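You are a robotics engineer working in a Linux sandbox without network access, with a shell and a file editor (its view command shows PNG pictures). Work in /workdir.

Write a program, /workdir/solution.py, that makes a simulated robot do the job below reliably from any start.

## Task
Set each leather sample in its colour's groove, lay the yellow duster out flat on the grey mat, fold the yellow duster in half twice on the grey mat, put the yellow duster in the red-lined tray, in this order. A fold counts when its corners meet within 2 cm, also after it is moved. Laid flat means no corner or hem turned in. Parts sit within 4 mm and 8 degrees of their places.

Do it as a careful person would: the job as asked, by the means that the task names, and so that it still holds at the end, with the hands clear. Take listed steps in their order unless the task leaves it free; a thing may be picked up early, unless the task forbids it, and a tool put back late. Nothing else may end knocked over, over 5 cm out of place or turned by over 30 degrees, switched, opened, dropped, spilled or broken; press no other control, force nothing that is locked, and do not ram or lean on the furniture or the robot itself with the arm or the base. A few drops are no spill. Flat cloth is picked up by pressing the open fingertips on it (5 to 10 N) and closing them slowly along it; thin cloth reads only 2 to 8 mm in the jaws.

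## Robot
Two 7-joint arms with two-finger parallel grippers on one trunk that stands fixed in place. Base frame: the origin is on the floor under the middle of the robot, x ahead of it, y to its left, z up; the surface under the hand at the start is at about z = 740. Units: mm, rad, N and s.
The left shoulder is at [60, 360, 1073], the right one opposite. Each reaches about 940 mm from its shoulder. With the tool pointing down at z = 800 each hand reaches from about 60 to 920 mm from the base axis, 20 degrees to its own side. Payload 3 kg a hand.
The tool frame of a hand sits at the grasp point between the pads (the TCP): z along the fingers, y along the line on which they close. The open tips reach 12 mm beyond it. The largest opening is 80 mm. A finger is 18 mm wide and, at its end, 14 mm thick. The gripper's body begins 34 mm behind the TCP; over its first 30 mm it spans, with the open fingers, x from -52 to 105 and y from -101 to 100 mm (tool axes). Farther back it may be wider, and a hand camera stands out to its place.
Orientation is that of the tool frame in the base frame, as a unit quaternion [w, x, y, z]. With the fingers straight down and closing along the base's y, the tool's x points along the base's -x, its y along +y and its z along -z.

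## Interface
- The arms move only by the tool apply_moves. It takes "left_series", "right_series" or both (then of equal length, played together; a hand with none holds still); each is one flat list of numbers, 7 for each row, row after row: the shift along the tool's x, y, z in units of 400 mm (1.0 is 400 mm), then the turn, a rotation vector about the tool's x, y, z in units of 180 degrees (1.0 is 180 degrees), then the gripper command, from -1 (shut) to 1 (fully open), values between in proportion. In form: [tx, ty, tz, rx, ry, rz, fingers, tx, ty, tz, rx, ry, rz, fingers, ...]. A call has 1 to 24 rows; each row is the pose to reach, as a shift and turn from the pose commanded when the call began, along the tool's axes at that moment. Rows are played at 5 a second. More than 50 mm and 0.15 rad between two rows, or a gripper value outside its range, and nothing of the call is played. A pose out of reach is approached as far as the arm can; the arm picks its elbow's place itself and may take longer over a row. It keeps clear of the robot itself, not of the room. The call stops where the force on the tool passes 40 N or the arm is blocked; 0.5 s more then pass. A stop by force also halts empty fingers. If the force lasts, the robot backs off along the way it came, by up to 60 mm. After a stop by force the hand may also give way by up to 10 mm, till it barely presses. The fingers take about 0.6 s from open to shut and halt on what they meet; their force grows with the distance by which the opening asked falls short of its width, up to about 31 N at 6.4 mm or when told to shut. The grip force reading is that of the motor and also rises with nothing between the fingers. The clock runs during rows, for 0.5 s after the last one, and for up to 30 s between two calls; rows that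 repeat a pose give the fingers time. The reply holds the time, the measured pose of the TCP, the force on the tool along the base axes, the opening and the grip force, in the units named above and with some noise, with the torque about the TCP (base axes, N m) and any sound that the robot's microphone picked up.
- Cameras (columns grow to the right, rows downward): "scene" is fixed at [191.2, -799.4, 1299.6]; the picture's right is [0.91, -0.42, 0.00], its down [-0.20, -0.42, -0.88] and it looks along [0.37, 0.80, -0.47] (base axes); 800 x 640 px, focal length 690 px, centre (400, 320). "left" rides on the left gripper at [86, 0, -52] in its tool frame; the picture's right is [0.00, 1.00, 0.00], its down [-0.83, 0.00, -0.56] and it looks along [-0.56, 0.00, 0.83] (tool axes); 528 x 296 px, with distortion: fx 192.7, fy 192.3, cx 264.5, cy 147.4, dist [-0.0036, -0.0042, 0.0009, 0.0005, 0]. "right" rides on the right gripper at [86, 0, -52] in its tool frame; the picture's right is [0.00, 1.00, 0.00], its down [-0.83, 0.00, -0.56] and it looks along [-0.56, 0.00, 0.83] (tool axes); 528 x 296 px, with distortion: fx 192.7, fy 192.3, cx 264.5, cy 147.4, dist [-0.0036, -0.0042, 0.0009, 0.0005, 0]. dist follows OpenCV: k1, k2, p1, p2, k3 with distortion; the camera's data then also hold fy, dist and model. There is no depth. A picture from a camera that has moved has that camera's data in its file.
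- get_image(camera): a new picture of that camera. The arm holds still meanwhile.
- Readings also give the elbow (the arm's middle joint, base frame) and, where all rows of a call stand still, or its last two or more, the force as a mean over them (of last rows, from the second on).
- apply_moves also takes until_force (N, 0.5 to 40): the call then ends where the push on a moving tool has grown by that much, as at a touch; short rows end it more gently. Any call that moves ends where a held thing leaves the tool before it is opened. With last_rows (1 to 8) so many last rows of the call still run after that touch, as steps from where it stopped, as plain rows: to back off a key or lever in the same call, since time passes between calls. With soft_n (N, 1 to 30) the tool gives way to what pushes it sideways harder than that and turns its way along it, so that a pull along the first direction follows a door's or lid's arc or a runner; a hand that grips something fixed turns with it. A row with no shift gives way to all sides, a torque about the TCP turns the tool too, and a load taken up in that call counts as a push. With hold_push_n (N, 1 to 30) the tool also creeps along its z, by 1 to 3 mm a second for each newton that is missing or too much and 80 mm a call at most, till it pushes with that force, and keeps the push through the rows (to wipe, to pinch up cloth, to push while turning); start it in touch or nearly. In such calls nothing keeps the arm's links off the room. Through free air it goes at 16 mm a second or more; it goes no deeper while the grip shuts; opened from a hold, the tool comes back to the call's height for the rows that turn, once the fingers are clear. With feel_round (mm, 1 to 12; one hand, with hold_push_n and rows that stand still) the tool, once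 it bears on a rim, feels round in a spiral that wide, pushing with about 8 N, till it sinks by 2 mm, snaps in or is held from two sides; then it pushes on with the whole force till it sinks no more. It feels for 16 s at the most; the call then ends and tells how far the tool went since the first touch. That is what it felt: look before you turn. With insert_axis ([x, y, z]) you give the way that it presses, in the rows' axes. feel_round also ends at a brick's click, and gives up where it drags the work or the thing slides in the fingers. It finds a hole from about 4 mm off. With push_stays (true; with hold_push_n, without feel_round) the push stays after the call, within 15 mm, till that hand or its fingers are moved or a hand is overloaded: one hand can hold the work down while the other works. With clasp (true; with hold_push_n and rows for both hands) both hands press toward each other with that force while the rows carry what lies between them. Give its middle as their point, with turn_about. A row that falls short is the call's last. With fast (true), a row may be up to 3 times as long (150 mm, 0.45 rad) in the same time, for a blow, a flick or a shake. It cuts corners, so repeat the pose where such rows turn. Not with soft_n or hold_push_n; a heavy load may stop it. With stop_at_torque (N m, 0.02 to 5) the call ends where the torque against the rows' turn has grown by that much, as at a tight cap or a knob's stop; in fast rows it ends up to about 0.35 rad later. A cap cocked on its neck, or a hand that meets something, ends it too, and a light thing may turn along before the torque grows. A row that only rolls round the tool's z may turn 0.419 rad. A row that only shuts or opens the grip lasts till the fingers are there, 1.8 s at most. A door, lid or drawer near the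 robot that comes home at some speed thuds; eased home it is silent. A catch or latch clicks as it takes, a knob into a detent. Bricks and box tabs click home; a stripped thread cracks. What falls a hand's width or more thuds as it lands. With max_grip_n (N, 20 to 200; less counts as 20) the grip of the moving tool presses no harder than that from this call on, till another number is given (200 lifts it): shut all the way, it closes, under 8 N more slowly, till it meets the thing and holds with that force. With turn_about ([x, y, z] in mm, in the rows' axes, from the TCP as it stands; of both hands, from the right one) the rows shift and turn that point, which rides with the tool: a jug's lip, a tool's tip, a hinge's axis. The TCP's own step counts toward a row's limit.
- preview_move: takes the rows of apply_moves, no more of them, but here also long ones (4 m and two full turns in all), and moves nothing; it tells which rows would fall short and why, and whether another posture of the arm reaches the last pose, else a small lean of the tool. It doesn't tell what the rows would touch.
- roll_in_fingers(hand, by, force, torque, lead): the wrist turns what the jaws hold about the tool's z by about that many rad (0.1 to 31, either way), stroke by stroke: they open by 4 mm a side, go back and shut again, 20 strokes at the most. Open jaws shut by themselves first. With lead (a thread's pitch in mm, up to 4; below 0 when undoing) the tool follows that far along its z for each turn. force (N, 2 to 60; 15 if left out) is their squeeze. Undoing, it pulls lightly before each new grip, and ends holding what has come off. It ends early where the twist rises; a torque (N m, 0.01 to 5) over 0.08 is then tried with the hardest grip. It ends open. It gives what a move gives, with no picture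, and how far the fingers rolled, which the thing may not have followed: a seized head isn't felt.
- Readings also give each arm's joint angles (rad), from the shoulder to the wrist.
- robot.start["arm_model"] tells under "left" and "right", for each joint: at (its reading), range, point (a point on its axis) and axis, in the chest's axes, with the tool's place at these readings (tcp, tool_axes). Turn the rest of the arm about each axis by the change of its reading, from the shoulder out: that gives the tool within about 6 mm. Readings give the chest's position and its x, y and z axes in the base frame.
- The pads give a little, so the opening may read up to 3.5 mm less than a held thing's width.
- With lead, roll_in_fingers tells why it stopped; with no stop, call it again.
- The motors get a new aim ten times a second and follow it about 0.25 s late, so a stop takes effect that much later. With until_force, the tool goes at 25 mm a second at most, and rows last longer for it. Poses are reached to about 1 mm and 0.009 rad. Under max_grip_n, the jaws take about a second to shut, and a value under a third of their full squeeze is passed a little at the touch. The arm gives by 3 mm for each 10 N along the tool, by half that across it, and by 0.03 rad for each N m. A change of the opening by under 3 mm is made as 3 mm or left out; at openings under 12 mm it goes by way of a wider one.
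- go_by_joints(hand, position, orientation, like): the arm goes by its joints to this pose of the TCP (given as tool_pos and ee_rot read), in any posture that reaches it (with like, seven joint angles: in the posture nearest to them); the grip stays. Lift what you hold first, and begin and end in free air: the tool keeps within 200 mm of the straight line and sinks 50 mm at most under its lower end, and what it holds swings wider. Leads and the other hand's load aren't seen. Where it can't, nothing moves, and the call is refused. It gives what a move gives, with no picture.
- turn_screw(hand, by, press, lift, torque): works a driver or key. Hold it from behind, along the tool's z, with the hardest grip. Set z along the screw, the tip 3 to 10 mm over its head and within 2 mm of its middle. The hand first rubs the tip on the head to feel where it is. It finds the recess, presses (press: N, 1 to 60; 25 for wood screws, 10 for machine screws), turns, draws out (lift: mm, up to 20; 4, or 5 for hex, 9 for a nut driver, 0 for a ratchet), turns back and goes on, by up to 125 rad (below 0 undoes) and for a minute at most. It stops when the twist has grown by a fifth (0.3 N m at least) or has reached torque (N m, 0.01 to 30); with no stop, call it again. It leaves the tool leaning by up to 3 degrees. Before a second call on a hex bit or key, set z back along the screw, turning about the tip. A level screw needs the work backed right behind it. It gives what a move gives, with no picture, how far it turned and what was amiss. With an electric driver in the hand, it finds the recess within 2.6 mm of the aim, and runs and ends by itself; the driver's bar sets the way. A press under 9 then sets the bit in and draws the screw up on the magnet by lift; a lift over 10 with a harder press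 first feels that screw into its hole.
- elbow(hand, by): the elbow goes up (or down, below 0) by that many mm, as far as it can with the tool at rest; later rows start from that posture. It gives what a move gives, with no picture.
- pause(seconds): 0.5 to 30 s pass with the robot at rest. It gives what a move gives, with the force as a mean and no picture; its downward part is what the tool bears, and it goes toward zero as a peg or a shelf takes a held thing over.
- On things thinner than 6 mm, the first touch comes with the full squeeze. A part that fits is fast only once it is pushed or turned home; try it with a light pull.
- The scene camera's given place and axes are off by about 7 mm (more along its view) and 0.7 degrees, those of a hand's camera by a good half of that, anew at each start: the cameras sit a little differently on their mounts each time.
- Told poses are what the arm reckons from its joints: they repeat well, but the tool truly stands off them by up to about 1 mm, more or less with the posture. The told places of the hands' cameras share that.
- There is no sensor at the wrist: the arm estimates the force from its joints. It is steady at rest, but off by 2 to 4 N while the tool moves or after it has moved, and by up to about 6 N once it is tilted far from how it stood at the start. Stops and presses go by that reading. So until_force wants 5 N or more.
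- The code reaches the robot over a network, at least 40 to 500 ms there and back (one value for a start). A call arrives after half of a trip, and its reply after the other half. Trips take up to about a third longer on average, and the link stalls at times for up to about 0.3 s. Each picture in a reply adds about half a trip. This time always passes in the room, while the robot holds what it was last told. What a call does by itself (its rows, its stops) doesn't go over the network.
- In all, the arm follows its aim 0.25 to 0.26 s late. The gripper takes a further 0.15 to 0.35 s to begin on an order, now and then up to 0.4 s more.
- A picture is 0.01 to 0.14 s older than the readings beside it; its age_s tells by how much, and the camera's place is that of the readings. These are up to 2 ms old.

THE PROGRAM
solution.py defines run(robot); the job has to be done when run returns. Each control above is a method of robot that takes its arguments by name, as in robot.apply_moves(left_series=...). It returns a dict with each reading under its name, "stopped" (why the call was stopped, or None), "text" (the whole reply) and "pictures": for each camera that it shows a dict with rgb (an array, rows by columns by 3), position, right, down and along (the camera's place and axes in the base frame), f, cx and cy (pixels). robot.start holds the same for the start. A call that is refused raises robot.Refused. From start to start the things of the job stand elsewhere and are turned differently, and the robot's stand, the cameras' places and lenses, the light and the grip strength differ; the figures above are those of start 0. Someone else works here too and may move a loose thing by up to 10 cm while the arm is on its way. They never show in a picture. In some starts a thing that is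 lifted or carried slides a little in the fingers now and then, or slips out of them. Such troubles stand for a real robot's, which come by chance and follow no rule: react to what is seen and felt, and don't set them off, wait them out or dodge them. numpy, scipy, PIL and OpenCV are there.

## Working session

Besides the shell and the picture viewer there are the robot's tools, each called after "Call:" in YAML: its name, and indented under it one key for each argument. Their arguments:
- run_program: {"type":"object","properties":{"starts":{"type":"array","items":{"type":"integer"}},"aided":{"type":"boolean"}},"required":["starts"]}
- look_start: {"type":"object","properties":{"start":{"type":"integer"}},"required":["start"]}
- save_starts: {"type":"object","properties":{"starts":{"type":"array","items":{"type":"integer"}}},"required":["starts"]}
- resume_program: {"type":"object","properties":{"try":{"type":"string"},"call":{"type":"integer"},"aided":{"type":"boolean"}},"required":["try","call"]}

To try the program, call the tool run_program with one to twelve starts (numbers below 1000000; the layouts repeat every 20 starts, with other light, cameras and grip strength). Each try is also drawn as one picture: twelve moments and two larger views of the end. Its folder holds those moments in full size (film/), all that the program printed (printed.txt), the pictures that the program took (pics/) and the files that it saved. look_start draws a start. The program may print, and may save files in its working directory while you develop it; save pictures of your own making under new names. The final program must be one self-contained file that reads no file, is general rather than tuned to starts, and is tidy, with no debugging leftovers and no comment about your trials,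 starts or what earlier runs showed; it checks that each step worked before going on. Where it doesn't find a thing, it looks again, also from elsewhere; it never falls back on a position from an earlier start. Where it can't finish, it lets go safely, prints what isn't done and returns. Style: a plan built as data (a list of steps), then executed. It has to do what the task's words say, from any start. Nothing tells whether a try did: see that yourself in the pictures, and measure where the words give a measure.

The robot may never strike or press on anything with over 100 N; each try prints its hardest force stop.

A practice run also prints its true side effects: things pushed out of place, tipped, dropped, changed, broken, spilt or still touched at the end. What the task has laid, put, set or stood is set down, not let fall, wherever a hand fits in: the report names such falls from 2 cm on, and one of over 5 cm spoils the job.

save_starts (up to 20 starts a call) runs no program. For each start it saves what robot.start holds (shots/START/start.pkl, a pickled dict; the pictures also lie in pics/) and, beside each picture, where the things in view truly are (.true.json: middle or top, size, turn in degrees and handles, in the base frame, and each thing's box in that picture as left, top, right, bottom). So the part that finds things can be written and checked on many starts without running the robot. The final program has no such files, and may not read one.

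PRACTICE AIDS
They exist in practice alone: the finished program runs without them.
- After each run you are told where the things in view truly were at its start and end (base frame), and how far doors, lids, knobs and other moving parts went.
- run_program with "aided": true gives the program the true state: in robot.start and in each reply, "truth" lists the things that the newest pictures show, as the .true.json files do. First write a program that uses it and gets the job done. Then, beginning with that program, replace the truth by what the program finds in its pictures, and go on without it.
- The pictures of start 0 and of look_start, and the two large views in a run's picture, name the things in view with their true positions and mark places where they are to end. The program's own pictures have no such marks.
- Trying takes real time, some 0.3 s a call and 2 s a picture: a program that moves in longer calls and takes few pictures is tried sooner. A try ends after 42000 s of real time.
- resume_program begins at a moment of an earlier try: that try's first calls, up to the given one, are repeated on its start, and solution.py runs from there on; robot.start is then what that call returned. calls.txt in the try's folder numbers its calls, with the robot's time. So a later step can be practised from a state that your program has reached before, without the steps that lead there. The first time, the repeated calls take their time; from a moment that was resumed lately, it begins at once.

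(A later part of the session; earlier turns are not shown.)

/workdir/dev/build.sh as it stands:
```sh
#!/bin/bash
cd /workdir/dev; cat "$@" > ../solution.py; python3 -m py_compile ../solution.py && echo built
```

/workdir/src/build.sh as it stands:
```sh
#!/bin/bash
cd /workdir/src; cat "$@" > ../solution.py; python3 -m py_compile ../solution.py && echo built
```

View /workdir/v/t.png

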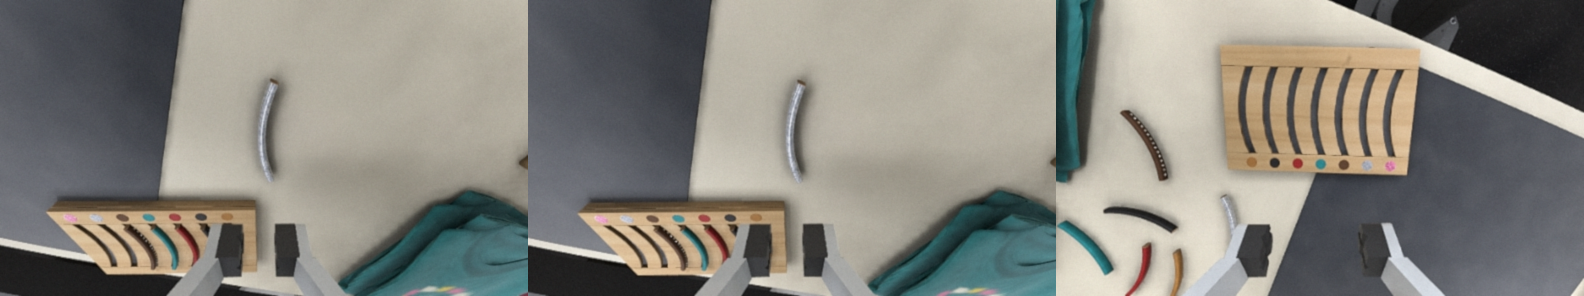

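```bash
cd /workdir; cat build.sh; wc -l src/*; cat src/core.py src/sight.py
```

```text
  217 src/board.py
    2 src/build.sh
  239 src/core.py
   44 src/debug.py
  207 src/samples.py
  178 src/sight.py
   79 src/site.py
   29 src/x1.py
   10 src/x2.py
 1005 total
"""Sets the leather samples in their grooves, then spreads, folds and puts away the duster.

Lengths are in mm and angles in degrees, in the robot's base frame, unless a comment says otherwise.
"""
import math
from collections import namedtuple

import cv2
import numpy as np
from scipy import ndimage, optimize
from scipy.spatial.transform import Rotation

SIDES = ("left", "right")
TIP = 12.3                                  # the fingertips reach this far beyond the TCP
CAMERA_AT = np.array([86.5, 0.0, -52.0])    # a hand camera's place in the tool frame
FINGERS_DOWN = np.diag([-1.0, 1.0, -1.0])
LOWEST_YAW = {"left": -225.0, "right": -135.0}


class Hitch(Exception):
    """A move or a check has failed; the step may be attempted again."""


# ---------------------------------------------------------------- geometry

def vec(*parts):
    return np.array(parts, float)


def unit(v):
    return np.asarray(v, float) / np.linalg.norm(v)


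def length(v):
    return float(np.linalg.norm(v))


def at(point, z):
    return vec(point[0], point[1], z)


def heading(angle):
    return vec(math.cos(math.radians(angle)), math.sin(math.radians(angle)))


def bearing(v):
    return math.degrees(math.atan2(v[1], v[0]))


def leftward(v):
    return vec(-v[1], v[0])


def wrap(angle, period=360.0):
    return (angle + period / 2) % period - period / 2


def placed(points, pose):
    """Points of a thing's own frame in the outer frame, given its pose (x, y, yaw)."""
    points = np.array(points, float)
    ahead = heading(pose[2])
    points[..., :2] = points[..., :1] * ahead + points[..., 1:2] * leftward(ahead) + pose[:2]
    return points


def local(points, pose):
    """Points of the outer frame in the frame of a thing with the pose (x, y, yaw)."""
    ahead = heading(pose[2])
    return (np.asarray(points, float)[..., :2] - pose[:2]) @ np.array([ahead, leftward(ahead)]).T


def attitude(turn):
    """The tool's axes for (yaw, pitch, roll); at zero the fingers point down and the camera is on the robot's side."""
    return Rotation.from_euler("ZYX", turn, degrees=True).as_matrix() @ FINGERS_DOWN


def yaw_facing(side, direction):
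    """The yaw, within the arm's range, at which the hand's camera looks along the direction."""
    return (bearing(direction) - LOWEST_YAW[side]) % 360 + LOWEST_YAW[side]


To = namedtuple("To", "pos turn grip", defaults=(None, None, None))


def vantage(target, distance, yaw, pitch=23.0, grip=None):
    """The hand's pose that has the target in the middle of the free part of its camera's picture."""
    axes = attitude((yaw, pitch, 0.0))
    sight = axes @ vec(-math.sin(math.radians(23)), 0.0, math.cos(math.radians(23)))
    return To(target - distance * sight - axes @ CAMERA_AT, (yaw, pitch, 0.0), grip)


# ---------------------------------------------------------------- cameras

class View:
    """A picture with its camera's geometry; mount corrects the camera's told pose, and gain its colour cast."""

    FINGER_ROW = 200

    def __init__(self, picture, mount, gain):
        self.picture, self.gain = picture, gain
        self.rgb = np.asarray(picture["rgb"])
        u, _, vt = np.linalg.svd(np.array([picture["right"], picture["down"], picture["along"]], float))
        told = u @ vt
        self.axes = Rotation.from_rotvec(mount[3:], degrees=True).as_matrix() @ told
        self.eye = np.array(picture["position"], float) + mount[:3] @ told
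        self.focal = vec(picture["f"], picture.get("fy", picture["f"]))
        self.middle = vec(picture["cx"], picture["cy"])
        self.dist = np.array(picture.get("dist", np.zeros(5)), float)

    def project(self, points):
        seen = (np.asarray(points, float) - self.eye) @ self.axes.T
        depth = np.maximum(seen[..., 2], 1e-3)
        x, y = seen[..., 0] / depth, seen[..., 1] / depth
        k1, k2, p1, p2, k3 = self.dist
        r2 = np.minimum(x * x + y * y, 3.0)
        gain = 1 + r2 * (k1 + r2 * (k2 + r2 * k3))
        bent = np.stack([x * gain + 2 * p1 * x * y + p2 * (r2 + 2 * x * x),
                         y * gain + 2 * p2 * x * y + p1 * (r2 + 2 * y * y)], -1)
        return bent * self.focal + self.middle

    def on_level(self, pixels, z):
        """Where the rays through the pixels meet the level z."""
        matrix = np.array([[self.focal[0], 0, self.middle[0]], [0, self.focal[1], self.middle[1]], [0, 0, 1]])
        flat = cv2.undistortPoints(np.asarray(pixels, float).reshape(-1, 1, 2), matrix, self.dist).reshape(-1, 2)
        rays = np.c_[flat, np.ones(len(flat))] @ self.axes
        return self.eye + rays * (z - self.eye[2]) / rays[:, 2:]

    def shows(self, pixels):
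        """Which pixels lie in the picture and clear of the hand's own fingers."""
        rows, columns = self.rgb.shape[:2]
        u, v = pixels[..., 0], pixels[..., 1]
        return (u > 2) & (u < columns - 3) & (v > 2) & (v < self.FINGER_ROW)

    def colours(self, pixels):
        """The picture's colours at an array (rows, columns, 2) of pixels."""
        grid = pixels.astype(np.float32)
        return cv2.remap(self.rgb * np.float32(self.gain), grid[..., 0], grid[..., 1], cv2.INTER_LINEAR,
                         borderMode=cv2.BORDER_REPLICATE)

    def white(self):
        """The lightness of the table, on the scale of tones()."""
        return float(np.log(np.percentile(self.rgb[:self.FINGER_ROW:2, ::2].mean(-1), 90) + 8))


# ---------------------------------------------------------------- arms

class Arms:
    """Plays waypoints on one or both arms and keeps their latest readings."""

    def __init__(self, robot):
        self.robot = robot
        self.reading = robot.start
        self.grip = {side: self.width(side) if self.width(side) > 12 else 0.0 for side in SIDES}
        self.mount = {side: np.zeros(6) for side in SIDES}
        self.gain = {side: np.ones(3) for side in SIDES}
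        self.yaw = {side: 0.0 for side in SIDES}
        for side in SIDES:
            self.yaw[side] = yaw_facing(side, heading(self.turn(side)[0]))

    def pos(self, side):
        return np.array(self.reading[side + "_tool_pos"], float)

    def axes(self, side):
        w, x, y, z = self.reading[side + "_ee_rot"]
        return Rotation.from_quat([x, y, z, w]).as_matrix()

    def turn(self, side):
        turn = Rotation.from_matrix(self.axes(side) @ FINGERS_DOWN).as_euler("ZYX", degrees=True)
        turn[0] = self.yaw[side] + wrap(turn[0] - self.yaw[side])
        return turn

    def width(self, side):
        return self.reading[side + "_gripper_width"]

    def look(self, side):
        return View(self.robot.get_image(camera=side)["pictures"][side], self.mount[side], self.gain[side])

    def wait(self, seconds=0.5):
        self.reading = self.robot.pause(seconds=seconds)

    def _states(self, ways, step):
        """Cuts the waypoints into rows of (x, y, z, yaw, pitch, roll, grip), equally many for each hand."""
        now = {side: np.r_[self.pos(side), self.turn(side), self.grip[side]] for side in ways}
        states = {side: [] for side in ways}
        for i in range(max(map(len, ways.values()))):
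            aims, count = {}, 1
            for side, way in ways.items():
                aims[side] = aim = now[side].copy()
                for part, value in zip((slice(0, 3), slice(3, 6), slice(6, 7)), way[min(i, len(way) - 1)]):
                    if value is not None:
                        aim[part] = value
                change = aim - now[side]
                count = max(count, math.ceil(length(change[:3]) / step), math.ceil(length(change[3:6]) / 7.5))
            for side in ways:
                states[side] += list(np.linspace(now[side], aims[side], count + 1)[1:])
            now = aims
        return states

    def _series(self, side, states):
        origin, axes = self.pos(side), self.axes(side)
        series = []
        for state in states:
            series += list((state[:3] - origin) @ axes / 400)
            series += list(Rotation.from_matrix(axes.T @ attitude(state[3:6])).as_rotvec() / math.pi)
            series.append(np.clip(state[6] / 40 - 1, -1, 1))
        return [float(number) for number in series]

    def move(self, ways, step=40.0, **options):
        """Plays {side: [To, ...]}. Tells whether a touch that was asked for ended it; any other stop is a Hitch."""
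        states = self._states(ways, step)
        count = max(map(len, states.values()))
        per_call = math.ceil(count / math.ceil(count / 22))
        for first in range(0, count, per_call):
            part = {side: states[side][first:first + per_call] for side in ways}
            series = {side + "_series": self._series(side, part[side]) for side in ways}
            try:
                self.reading = self.robot.apply_moves(**series, **options)
            except self.robot.Refused as refusal:
                raise Hitch(f"a move was refused: {refusal}") from refusal
            stopped = self.reading["stopped"]
            for side in ways:
                self.yaw[side] = part[side][-1][3]
                self.grip[side] = self.width(side) if stopped and self.width(side) > 12 else part[side][-1][6]
            if stopped and "as much as was asked" in stopped:
                return True
            if stopped:
                raise Hitch(stopped)
        return False

    def go(self, side, *way, **options):
        return self.move({side: way}, **options)

    def touch(self, side, spot, turn, lowest, highest):
        """Lowers the TCP over the spot till the hand feels a touch below highest, or reaches lowest."""
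        for _ in range(4):
            self.go(side, To(at(spot, lowest), turn), step=2.0, until_force=5)
            if self.pos(side)[2] < highest:
                break
        return self.pos(side)


# ---------------------------------------------------------------- seeing: common tools

class Plan:
    """A square top view of the level z, resampled from a picture; rows run along x and columns along y."""

    def __init__(self, view, middle, size, z, scale):
        self.scale = scale
        steps = np.arange(-size / 2, size / 2, scale)
        self.origin = np.asarray(middle[:2], float) + steps[0]
        self.xy = np.stack(np.meshgrid(middle[0] + steps, middle[1] + steps, indexing="ij"), -1)
        pixels = view.project(np.dstack([self.xy, np.full(self.xy.shape[:2], z)]))
        self.seen = view.shows(pixels)
        self.rgb = view.colours(pixels)

    def point(self, cell):
        return self.origin + np.asarray(cell, float) * self.scale

    def sample(self, image, points):
        cells = (np.asarray(points, float)[..., :2] - self.origin) / self.scale
        return ndimage.map_coordinates(np.asarray(image, np.float32), np.moveaxis(cells, -1, 0), order=1)

    def stencil(self, shape, yaw, reach):
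        """The function shape, of points in a thing's own frame, as a filter kernel for that yaw."""
        steps = np.arange(-round(reach / self.scale), round(reach / self.scale) + 1) * self.scale
        grid = np.stack(np.meshgrid(steps, steps, indexing="ij"), -1)
        return shape(local(grid, vec(0, 0, yaw))).astype(np.float32)

    def match(self, image, shape, reach, yaws):
        """For each cell, the best response of the image to the shape and the yaw that gives it."""
        image = np.asarray(image, np.float32)
        best, best_yaw = np.full(image.shape, -np.inf, np.float32), np.zeros(image.shape)
        for yaw in yaws:
            response = cv2.filter2D(image, -1, self.stencil(shape, yaw, reach), borderType=cv2.BORDER_CONSTANT)
            best_yaw[response > best] = yaw
            best = np.maximum(best, response)
        return best, best_yaw

    def peak(self, response, yaws):
        cell = np.unravel_index(np.argmax(response), response.shape)
        return np.r_[self.point(cell), yaws[cell]], float(response[cell])


def tones(rgb):
    """Logarithmic colours: lightness, red over green, and yellow over blue."""
    r, g, b = np.moveaxis(np.log(np.asarray(rgb, np.float32) + 8), -1, 0)
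    return np.stack([(r + g + b) / 3, r - g, (r + g) / 2 - b], -1)


def softened(misfits):
    """Residuals for a least-squares fit that pays little heed to outliers."""
    return np.sign(misfits) * np.sqrt(np.log1p(misfits ** 2))


def share(mask):
    return mask / max(mask.sum(), 1)


def square_distance(points, half):
    """Signed distance from a rectangle's outline, positive outside."""
    return np.max(np.abs(points) - half, axis=-1)


def square_outline(side, count, margin):
    """Points along a square's sides and the outward normal at each."""
    along = np.linspace(margin - side / 2, side / 2 - margin, count)
    normals = np.repeat([heading(angle) for angle in (0, 90, 180, 270)], count, axis=0)
    return normals * side / 2 + np.tile(along, 4)[:, None] * normals[:, ::-1] * (-1, 1), normals


def dark_edges(view, points, normals, reach, accept):
    """Finds the pixel near each point where the picture turns most from dark to light along the normal.

    accept judges the tones of the dark and the light side. Returns the indices of the points that have such an
    edge within reach (mm), and the edges' pixels.
    """
    start = view.project(points)
    across = view.project(points + np.c_[normals, np.zeros(len(normals))]) - start
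    along = view.project(points + np.c_[-normals[:, 1], normals[:, 0], np.zeros(len(normals))]) - start
    along /= np.linalg.norm(along, axis=1, keepdims=True) + 1e-9
    across -= along * (across * along).sum(1, keepdims=True)
    density = np.linalg.norm(across, axis=1, keepdims=True) + 1e-9
    across = across / density

    def strip(offsets):
        pixels = start[:, None] + offsets[..., None] * across[:, None]
        return pixels, sum(view.colours(pixels + k * along[:, None]) for k in (-1, 0, 1)) / 3

    offsets = np.linspace(-1, 1, 41) * (reach * np.minimum(density, 4) + 0.5)
    rise = (strip(offsets + 1.0)[1] - strip(offsets - 1.0)[1]).mean(-1)
    offset = np.take_along_axis(offsets, rise.argmax(1)[:, None], 1)
    for _ in range(2):
        pixels, colours = strip(offset + np.linspace(-2.5, 2.5, 11))
        dark, light = colours[:, :2].mean(1), colours[:, -2:].mean(1)
        filled = (colours.mean(-1) - dark.mean(-1)[:, None]) / np.maximum((light - dark).mean(-1), 1)[:, None]
        offset = offset + 2.75 * (1 - 2 * np.clip(filled, 0, 1).mean(1, keepdims=True))
    good = np.flatnonzero(view.shows(pixels).all(1) & accept(tones(dark), tones(light)))
    return good, (start + offset * across)[good]


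# ---------------------------------------------------------------- the mat, and the cameras' mounts

MAT_SIDE = 390.0
MAT_THICKNESS = 2.0


def on_mat(points, mat):
    """Signed distance from the mat's outline, negative on the mat."""
    return square_distance(local(points, mat), MAT_SIDE / 2)


def spot_mat(view, z):
    """The rough pose of the mat, a grey square darker than what lies round it, or None."""
    plan = Plan(view, view.eye, 1400, z, 5.0)
    tone = tones(plan.rgb)
    table = np.median(tone[plan.seen & (tone[..., 0] >= np.percentile(tone[plan.seen, 0], 80))], axis=0)
    light, red, yellow = np.moveaxis(tone - table, -1, 0)
    grey = (light < -0.4) & (light > -1.45) & (np.abs(red + 0.06) < 0.12) & (np.abs(yellow + 0.17) < 0.2)
    evidence = plan.seen * (grey * 1.0 - (light > -0.3))

    def shape(points):
        distance = square_distance(points, MAT_SIDE / 2)
        return share((distance < 0) & (distance > -40)) - share((distance > 0) & (distance < 18))

    pose, score = plan.peak(*plan.match(evidence, shape, 0.75 * MAT_SIDE, range(-45, 45, 3)))
    return pose if score > 0.9 else None


def mat_to_table(dark, light):
    return (light[:, 0] - dark[:, 0] > 0.45) & (light[:, 1] - dark[:, 1] < 0.14) & (light[:, 2] - dark[:, 2] < 0.32)


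def grey_gain(view, mat, z):
    """The gains of red, green and blue that make the mat neutral grey."""
    plan = Plan(view, mat, MAT_SIDE / 2, z, 4.0)
    grey = np.median(plan.rgb[plan.seen], axis=0) / view.gain
    return grey.mean() / grey


def calibrate(views, mat, z):
    """Fits the mat's pose and the camera's mount to the mat's edges in one hand's pictures."""
    outline, normals = square_outline(MAT_SIDE, 40, 14)
    # The unknowns: the mat's pose, the bloom of light edges in pixels, the mount, and a small slip of each view.
    known = np.r_[mat, 0.0, np.zeros(6 + 3 * len(views))]
    spread = np.r_[30, 30, 5, 0.3, 4, 4, 4, 0.5, 0.5, 0.5, np.full(3 * len(views), 0.4)]
    guess = known.copy()

    def corrected(guess, number):
        slip = np.r_[guess[10 + 3 * number:13 + 3 * number], 0, 0, 0]
        return View(views[number].picture, guess[4:10] + slip, views[number].gain)

    def misfit(guess, edges, noise):
        parts = []
        for number, index, pixels, levels in edges:
            view = corrected(guess, number)
            points = view.on_level(pixels, levels[:, None])
            beyond = (local(points, guess[:3]) * normals[index]).sum(1) - MAT_SIDE / 2
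            parts.append(beyond * view.focal[0] / np.linalg.norm(points - view.eye, axis=1) - guess[3])
        return np.r_[softened(np.concatenate(parts) / noise), (guess - known) / spread]

    for reach, noise in ((24, 3.0), (14, 1.5), (7, 0.7), (3, 0.3), (2, 0.3)):
        edges = []
        for number in range(len(views)):
            view = corrected(guess, number)
            levels = z - MAT_THICKNESS * (normals @ local(view.eye, guess[:3]) > MAT_SIDE / 2)
            index, pixels = dark_edges(view, np.c_[placed(outline, guess[:3]), levels],
                                       placed(normals, vec(0, 0, guess[2])), reach, mat_to_table)
            if len(index):
                edges.append((number, index, pixels, levels[index]))
        if sum(len(edge[1]) for edge in edges) < 20 * len(views):
            raise Hitch("the mat's edges are not seen well enough")
        fit = optimize.least_squares(misfit, guess, x_scale=spread, args=(edges, noise), max_nfev=12)
        guess = fit.x
    if np.median(np.abs(fit.fun)) > 1.0:
        raise Hitch("the pictures of the mat disagree")
    calibrate.info = (guess[3], np.median(np.abs(fit.fun)) * 0.3, [len(e[1]) for e in edges], np.abs(guess[10:]).max())  #DBG
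    return guess[:3], guess[4:10]cat: build.sh: No such file or directory
```

```bash
cd /workdir; cat src/board.py src/site.py
```

```text
# ---------------------------------------------------------------- seeing: board, samples and leaflet

# A sample and its groove are arcs. In their own frame the apex is the origin and the ends curve toward +x.
ARC_RADIUS = 110.0
SAMPLE_HALF_LENGTH, SAMPLE_HALF_WIDTH, SAMPLE_HEIGHT = 43.0, 3.0, 10.0
GROOVE_HALF_SPAN, GROOVE_HALF_WIDTH, GROOVE_DEPTH = 44.5, 3.9, 5.0
GROOVE_APEXES = -78.5 + 25.0 * np.arange(7)
DOT_FROM_APEX = vec(7.5, -53.5)
BOARD_HALF_SIZE = vec(98, 64)
BOARD_HEIGHT = 13.0
LEAFLET_HALF_WIDTH, LEAFLET_SLOPE = 210.0, 0.73


def arc_points(along):
    angle = np.asarray(along, float) / ARC_RADIUS
    return ARC_RADIUS * np.stack([1 - np.cos(angle), np.sin(angle)], -1)


def arc_distance(points, half_width=SAMPLE_HALF_WIDTH):
    """Signed distance from a sample's footprint, positive outside."""
    x, y = ARC_RADIUS - points[..., 0], points[..., 1]
    return np.maximum(np.abs(np.hypot(x, y) - ARC_RADIUS) - half_width,
                      np.abs(np.arctan2(y, x)) * ARC_RADIUS - SAMPLE_HALF_LENGTH)


class Board(namedtuple("Board", "pose top slope")):
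    """The board's pose, and the height and slopes (along its own axes) of its top."""

    def points(self, own):
        own = np.asarray(own, float)
        return np.concatenate([placed(own, self.pose), (self.top + own @ self.slope)[..., None]], -1)

    def groove(self, number):
        """The pose of a groove's apex, and the height of the board's top there."""
        x, y, z = self.points(vec(GROOVE_APEXES[number], 0))
        return vec(x, y, self.pose[2]), z

    def dot_tones(self, view):
        """The colour of each groove's dot, or None unless all are in view."""
        patch = np.array([(x, y) for x in (-2.5, 0, 2.5) for y in (-2.5, 0, 2.5)]) + DOT_FROM_APEX
        pixels = view.project(self.points([patch + (x, 0) for x in GROOVE_APEXES]))
        return tones(view.colours(pixels).mean(1)) - (view.white(), 0, 0) if view.shows(pixels).all() else None


def spot_board(view, table, near=None):
    """The rough pose of the board, by its grooves in the wood, or None; near narrows the search to a known pose."""
    top = table + BOARD_HEIGHT
    plan = Plan(view, view.eye, 800, top, 2.5) if near is None else Plan(view, near, 520, top, 2.0)
    light, red, yellow = np.moveaxis(tones(plan.rgb), -1, 0)
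    wood = (light > view.white() - 0.65) & (red > 0.12) & (red < 0.36) & (yellow > 0.32) & (yellow < 0.72)

    def shape(points):
        outside = square_distance(points, BOARD_HALF_SIZE)
        groove = np.min([arc_distance(points - (x, 0), GROOVE_HALF_WIDTH) for x in GROOVE_APEXES], axis=0)
        return (share((outside < 0) & (groove > 1)) - 1.2 * share(groove < -0.5)
                - 0.5 * share((outside > 8) & (outside < 24)))

    yaws = range(0, 360, 3) if near is None else near[2] + np.arange(-45, 46, 3)
    pose, score = plan.peak(*plan.match(plan.seen * (2.0 * wood - 1), shape, 150, yaws))
    spot_board.info = score  #DBG
    return Board(pose, top, np.zeros(2)) if score > (1.6 if near is None else 0.7) else None


def groove_outline(number):
    """Points along a groove's rim, in the board's frame, and the normals toward the wood."""
    along = np.linspace(-40, 40, 21)
    radial = np.stack([-np.cos(along / ARC_RADIUS), np.sin(along / ARC_RADIUS)], -1)
    ends = [(ARC_RADIUS - math.sqrt(ARC_RADIUS ** 2 - GROOVE_HALF_SPAN ** 2) + x, y * GROOVE_HALF_SPAN)
            for y in (1, -1) for x in (-1.5, 0, 1.5)]
    points = np.r_[arc_points(along) + GROOVE_HALF_WIDTH * radial, arc_points(along) - GROOVE_HALF_WIDTH * radial, ends]
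    return points + (GROOVE_APEXES[number], 0), np.r_[radial, -radial, [(0, 1)] * 3, [(0, -1)] * 3]


def fit_board(view, board, grooves, trust):
    """Refines the board's pose on the rims of these empty grooves, or returns None if they are not there.

    trust is how far (mm) the height of its top may be off.
    """
    points, normals = (np.concatenate(part) for part in zip(*map(groove_outline, grooves)))
    known = np.r_[board.pose, board.top, board.slope]
    spread = vec(10, 10, 10, trust, trust / 100, trust / 100)
    guess = known.copy()

    def posed(guess):
        return Board(guess[:3], guess[3], guess[4:])

    def misfit(guess, index, pixels, noise):
        rim = posed(guess).points(points[index])
        beyond = ((local(view.on_level(pixels, rim[:, 2:]), guess[:3]) - points[index]) * normals[index]).sum(1)
        return np.r_[softened(beyond / noise), (guess - known) / spread]

    for reach, noise in ((4, 1.0), (2, 0.4), (1, 0.25)):
        rim = posed(guess).points(points)
        index, pixels = dark_edges(view, rim, placed(normals, vec(0, 0, guess[2])), reach, groove_to_wood)
        if len(index) < 12:
            return None
        fit = optimize.least_squares(misfit, guess, x_scale=spread, args=(index, pixels, noise))
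        guess = fit.x
    agreeing = np.sum(np.abs(fit.fun[:len(index)]) < 1.2)
    fit_board.info = (agreeing, view.shows(view.project(rim)).sum())  #DBG
    return posed(guess) if agreeing >= max(12, 0.45 * view.shows(view.project(rim)).sum()) else None


def groove_to_wood(dark, light):
    return (light[:, 0] - dark[:, 0] > 0.3) & (light[:, 2] > 0.25)



Sample = namedtuple("Sample", "pose tone quality")


def oddness(tone, ground):
    """How far colours differ from the ground's, other than by a shadow."""
    change = tone - ground
    light = np.maximum(change[..., 0] - 0.1, 0) + np.maximum(-change[..., 0] - 0.45, 0)
    return np.sqrt((0.5 * light) ** 2 + change[..., 1] ** 2 + change[..., 2] ** 2)


def spot_samples(view, mat, table, middle, size):
    """All that looks like a sample standing on the table or the mat, in a square of that size."""
    plan = Plan(view, middle, size, table + SAMPLE_HEIGHT / 2, 1.5)
    ground = tones(cv2.medianBlur(np.clip(plan.rgb, 0, 255).astype(np.uint8), 25))
    odd = np.clip((oddness(tones(cv2.GaussianBlur(plan.rgb, (0, 0), 0.7)), ground) - 0.03) / 0.09, 0, 1)
    plain = plan.seen & (np.abs(ground[..., 1] - 0.03) < 0.11) & (np.abs(ground[..., 2] - 0.1) < 0.21)
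    plain &= ground[..., 0] > view.white() - 1.5

    def shape(points):
        distance = arc_distance(points)
        return share(distance < -1) - share((distance > 6) & (distance < 12))

    response, yaws = plan.match(odd * plain, shape, 60, range(0, 360, 6))
    found = []
    for _ in range(14):
        pose, score = plan.peak(response, yaws)
        if score < 0.35:
            break
        response[arc_distance(local(plan.xy, pose)) < 14] = 0
        flipped = np.r_[placed(vec(6, 0), pose), pose[2] + 180]
        fits = [fit for fit in (fit_sample(view, start, mat, table) for start in (pose, flipped)) if fit]
        if fits:
            found.append(max(fits, key=lambda fit: fit.quality))
    return found


def ground_under(pose, mat, table):
    """The level of a standing sample's underside at its apex."""
    return table + MAT_THICKNESS * np.mean(on_mat(placed(arc_points([-40, 0, 0, 40]), pose), mat) < 0)


def fit_sample(view, pose, mat, table):
    """Fits a sample that stands on the table or the mat, starting from the pose; None if none is wholly in view."""
    foot = ground_under(pose, mat, table)
    spine = placed(arc_points([-SAMPLE_HALF_LENGTH, 0, SAMPLE_HALF_LENGTH]), pose)
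    if not view.shows(view.project(np.c_[spine, np.full(3, foot + SAMPLE_HEIGHT / 2)])).all():
        return None
    return fit_outline(view, mat, table, foot, lambda change: pose + change, 3)


def fit_outline(view, mat, table, foot, posed, count):
    """Fits an upright sample whose underside is at the level foot and whose pose is posed(count numbers near zero)."""
    middle, change = foot + SAMPLE_HEIGHT / 2, np.zeros(count)
    pose = posed(change)
    grain = np.clip(length(at(pose, foot) - view.eye) / view.focal[0], 0.5, 1.5)
    plan = Plan(view, pose, 130, middle, grain)
    near = plan.seen & (arc_distance(local(plan.xy, pose)) < 14)

    def hits(z):
        return view.eye[:2] + (plan.xy[near] - view.eye[:2]) * (view.eye[2] - z) / (view.eye[2] - middle)

    edge = on_mat(hits(table + MAT_THICKNESS), mat)
    near[near] = np.abs(edge) > 3
    dark, tone = edge[np.abs(edge) > 3] < 0, tones(plan.rgb)[near]
    slices = [(hits(middle + SAMPLE_HEIGHT / 2 * h), SAMPLE_HALF_WIDTH * math.sqrt(1 - h * h))
              for h in (-0.85, -0.45, 0, 0.45, 0.85)]

    def outside(pose):
        return np.min([arc_distance(local(points, pose), half_width) for points, half_width in slices], axis=0)

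    def misfit(change, cover):
        return 0.5 - 0.5 * np.tanh(outside(posed(change)) / grain) - cover

    for _ in range(3):
        distance = outside(pose)
        core = distance < -1.2
        if core.sum() < 20:
            return None
        own, cover = np.median(tone[core], axis=0), np.zeros(len(tone))
        for part in (dark, ~dark):
            if np.sum(part & (distance > 5)) > 10:
                ground = np.median(tone[part & (distance > 5)], axis=0)
                cover[part] = oddness(tone[part], ground) / np.clip(oddness(own, ground), 0.11, 0.4)
        fit = optimize.least_squares(misfit, change, args=(np.clip((cover - 0.3) / 0.5, 0, 1),), max_nfev=15)
        change, pose = fit.x, posed(fit.x)
    quality = 1 - np.sum(fit.fun ** 2) / max(np.sum(outside(pose) < 0), 1)
    return Sample(pose, own - (view.white(), 0, 0), quality) if quality > 0.3 else None


def tone_gap(one, other):
    return length((one - other) * (0.5, 1, 1))


def spot_leaflet(view, table):
    """The pose of the middle of the leaflet's foot, with +x into the leaflet, or None."""
    plan = Plan(view, view.eye, 800, table, 2.0)
    light, red, yellow = np.moveaxis(tones(plan.rgb), -1, 0)
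    pale = plan.seen & (light > view.white() - 0.7) & (red < 0.12) & (yellow > 0.08) & (yellow < 0.27)
    paper = light - 4 * yellow
    step = (np.roll(paper, -2, 0) - np.roll(paper, 2, 0)) * (np.roll(pale, -2, 0) & np.roll(pale, 2, 0))

    def shape(points):
        return share(square_distance(points, vec(2, LEAFLET_HALF_WIDTH)) < 0)

    pose, score = plan.peak(*plan.match(np.clip(step, -0.4, 0.4), shape, LEAFLET_HALF_WIDTH, np.arange(-30, 30, 0.5)))
    spot_leaflet.info = score  #DBG
    return pose if score > 0.27 else None


# ---------------------------------------------------------------- the workplace

class Site:
    """The arms, and what is known of the table that they work on."""

    SURVEY_SPOTS = ((540, 0), (620, 150), (620, -150), (420, 150), (420, -150))

    def __init__(self, robot):
        self.arms = Arms(robot)
        self.table = 740.0
        self.mat = None
        self.leaflet = None
        self.contact = {}       # each hand's TCP height when its fingertips touch the mat

    def point(self, x, y, z=None):
        """A point given in the mat's frame, with its height over the table."""
        return at(placed(vec(x, y), self.mat), self.table + (MAT_THICKNESS if z is None else z))

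    def aside(self, side):
        """The way of a hand up and out to its own side."""
        here = self.arms.pos(side)
        rest = vec(400, (450 if side == "left" else -450) + (0 if self.mat is None else self.mat[1] / 2), self.table + 260)
        return [To(at(here, max(here[2], self.table + 130))), To(rest, (0, 0, 0))]

    def get_bearings(self):
        """Finds the mat, feels its height with each hand, and calibrates each hand's camera on its edges."""
        arms, poses = self.arms, []
        for side, other, sign in (("left", "right", -1), ("right", "left", 1)):
            arms.move({other: self.aside(other), side: [To(at(arms.pos(side), self.table + 300), grip=44)]})
            if self.mat is None:
                self.mat = self.search_mat(side)
            views = []
            for x, y, distance, yaw, pitch in ((0, 0, 450, 0, 23), (0, 0, 340, 90, 23), (70, 0, 300, 165, 23),
                                               (90, 20, 210, 90, 0), (110, 0, 210, 0, 0)):
                arms.go(side, vantage(self.point(x, sign * y), distance, sign * yaw, pitch))
                views.append(arms.look(side))
            arms.gain[side] = grey_gain(views[0], self.mat, self.point(0, 0)[2])
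            self.feel_mat(side)
            views = [View(view.picture, np.zeros(6), arms.gain[side]) for view in views]
            try:
                pose, arms.mount[side] = calibrate(views, self.mat, self.contact[side] - TIP)
            except Hitch:
                self.mat = None
                raise
            poses.append(pose)
            self.mat = np.mean(poses, axis=0)
            print(side, pose, arms.mount[side].round(2), calibrate.info, self.contact[side])  #DBG
        self.table = np.mean(list(self.contact.values())) - TIP - MAT_THICKNESS

    def search_mat(self, side):
        for spot in self.SURVEY_SPOTS:
            self.arms.go(side, vantage(at(spot, self.table), 470, 0))
            pose = spot_mat(self.arms.look(side), self.table + MAT_THICKNESS)
            if pose is not None:
                return pose
        raise Hitch("the grey mat is not found")

    def feel_mat(self, side):
        spot, level = self.point(0, 40), self.table + MAT_THICKNESS + TIP
        self.arms.go(side, To(at(spot, level + 40), (0, 0, 0)), To(at(spot, level + 12)))
        self.contact[side] = self.arms.touch(side, spot, (0, 0, 0), level - 12, level + 6)[2]
        self.arms.go(side, To(at(spot, level + 100)))

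    def clearance(self, pos, turn):
        """How far the hand's body stays in front of the leaflet at this pose."""
        if self.leaflet is None:
            return math.inf
        body = [(x, y, -34) for x in (-30, 30) for y in (-101, 101)] + [(-52, 0, -60), (110, -25, -40), (110, 25, -40)]
        points = pos + np.array(body) @ attitude(turn).T
        own = local(points, self.leaflet)
        gaps = LEAFLET_SLOPE * (points[:, 2] - self.table) - own[:, 0]
        return gaps.min() if np.abs(own[:, 1]).min() < LEAFLET_HALF_WIDTH + 20 else math.inf

    def clear_of_leaflet(self, pos, turn, margin):
        """The position, moved away from the leaflet as far as the hand needs."""
        lack = margin - self.clearance(pos, turn)
        return pos - lack * at(heading(self.leaflet[2]), 0) if lack > 0 else pos
```

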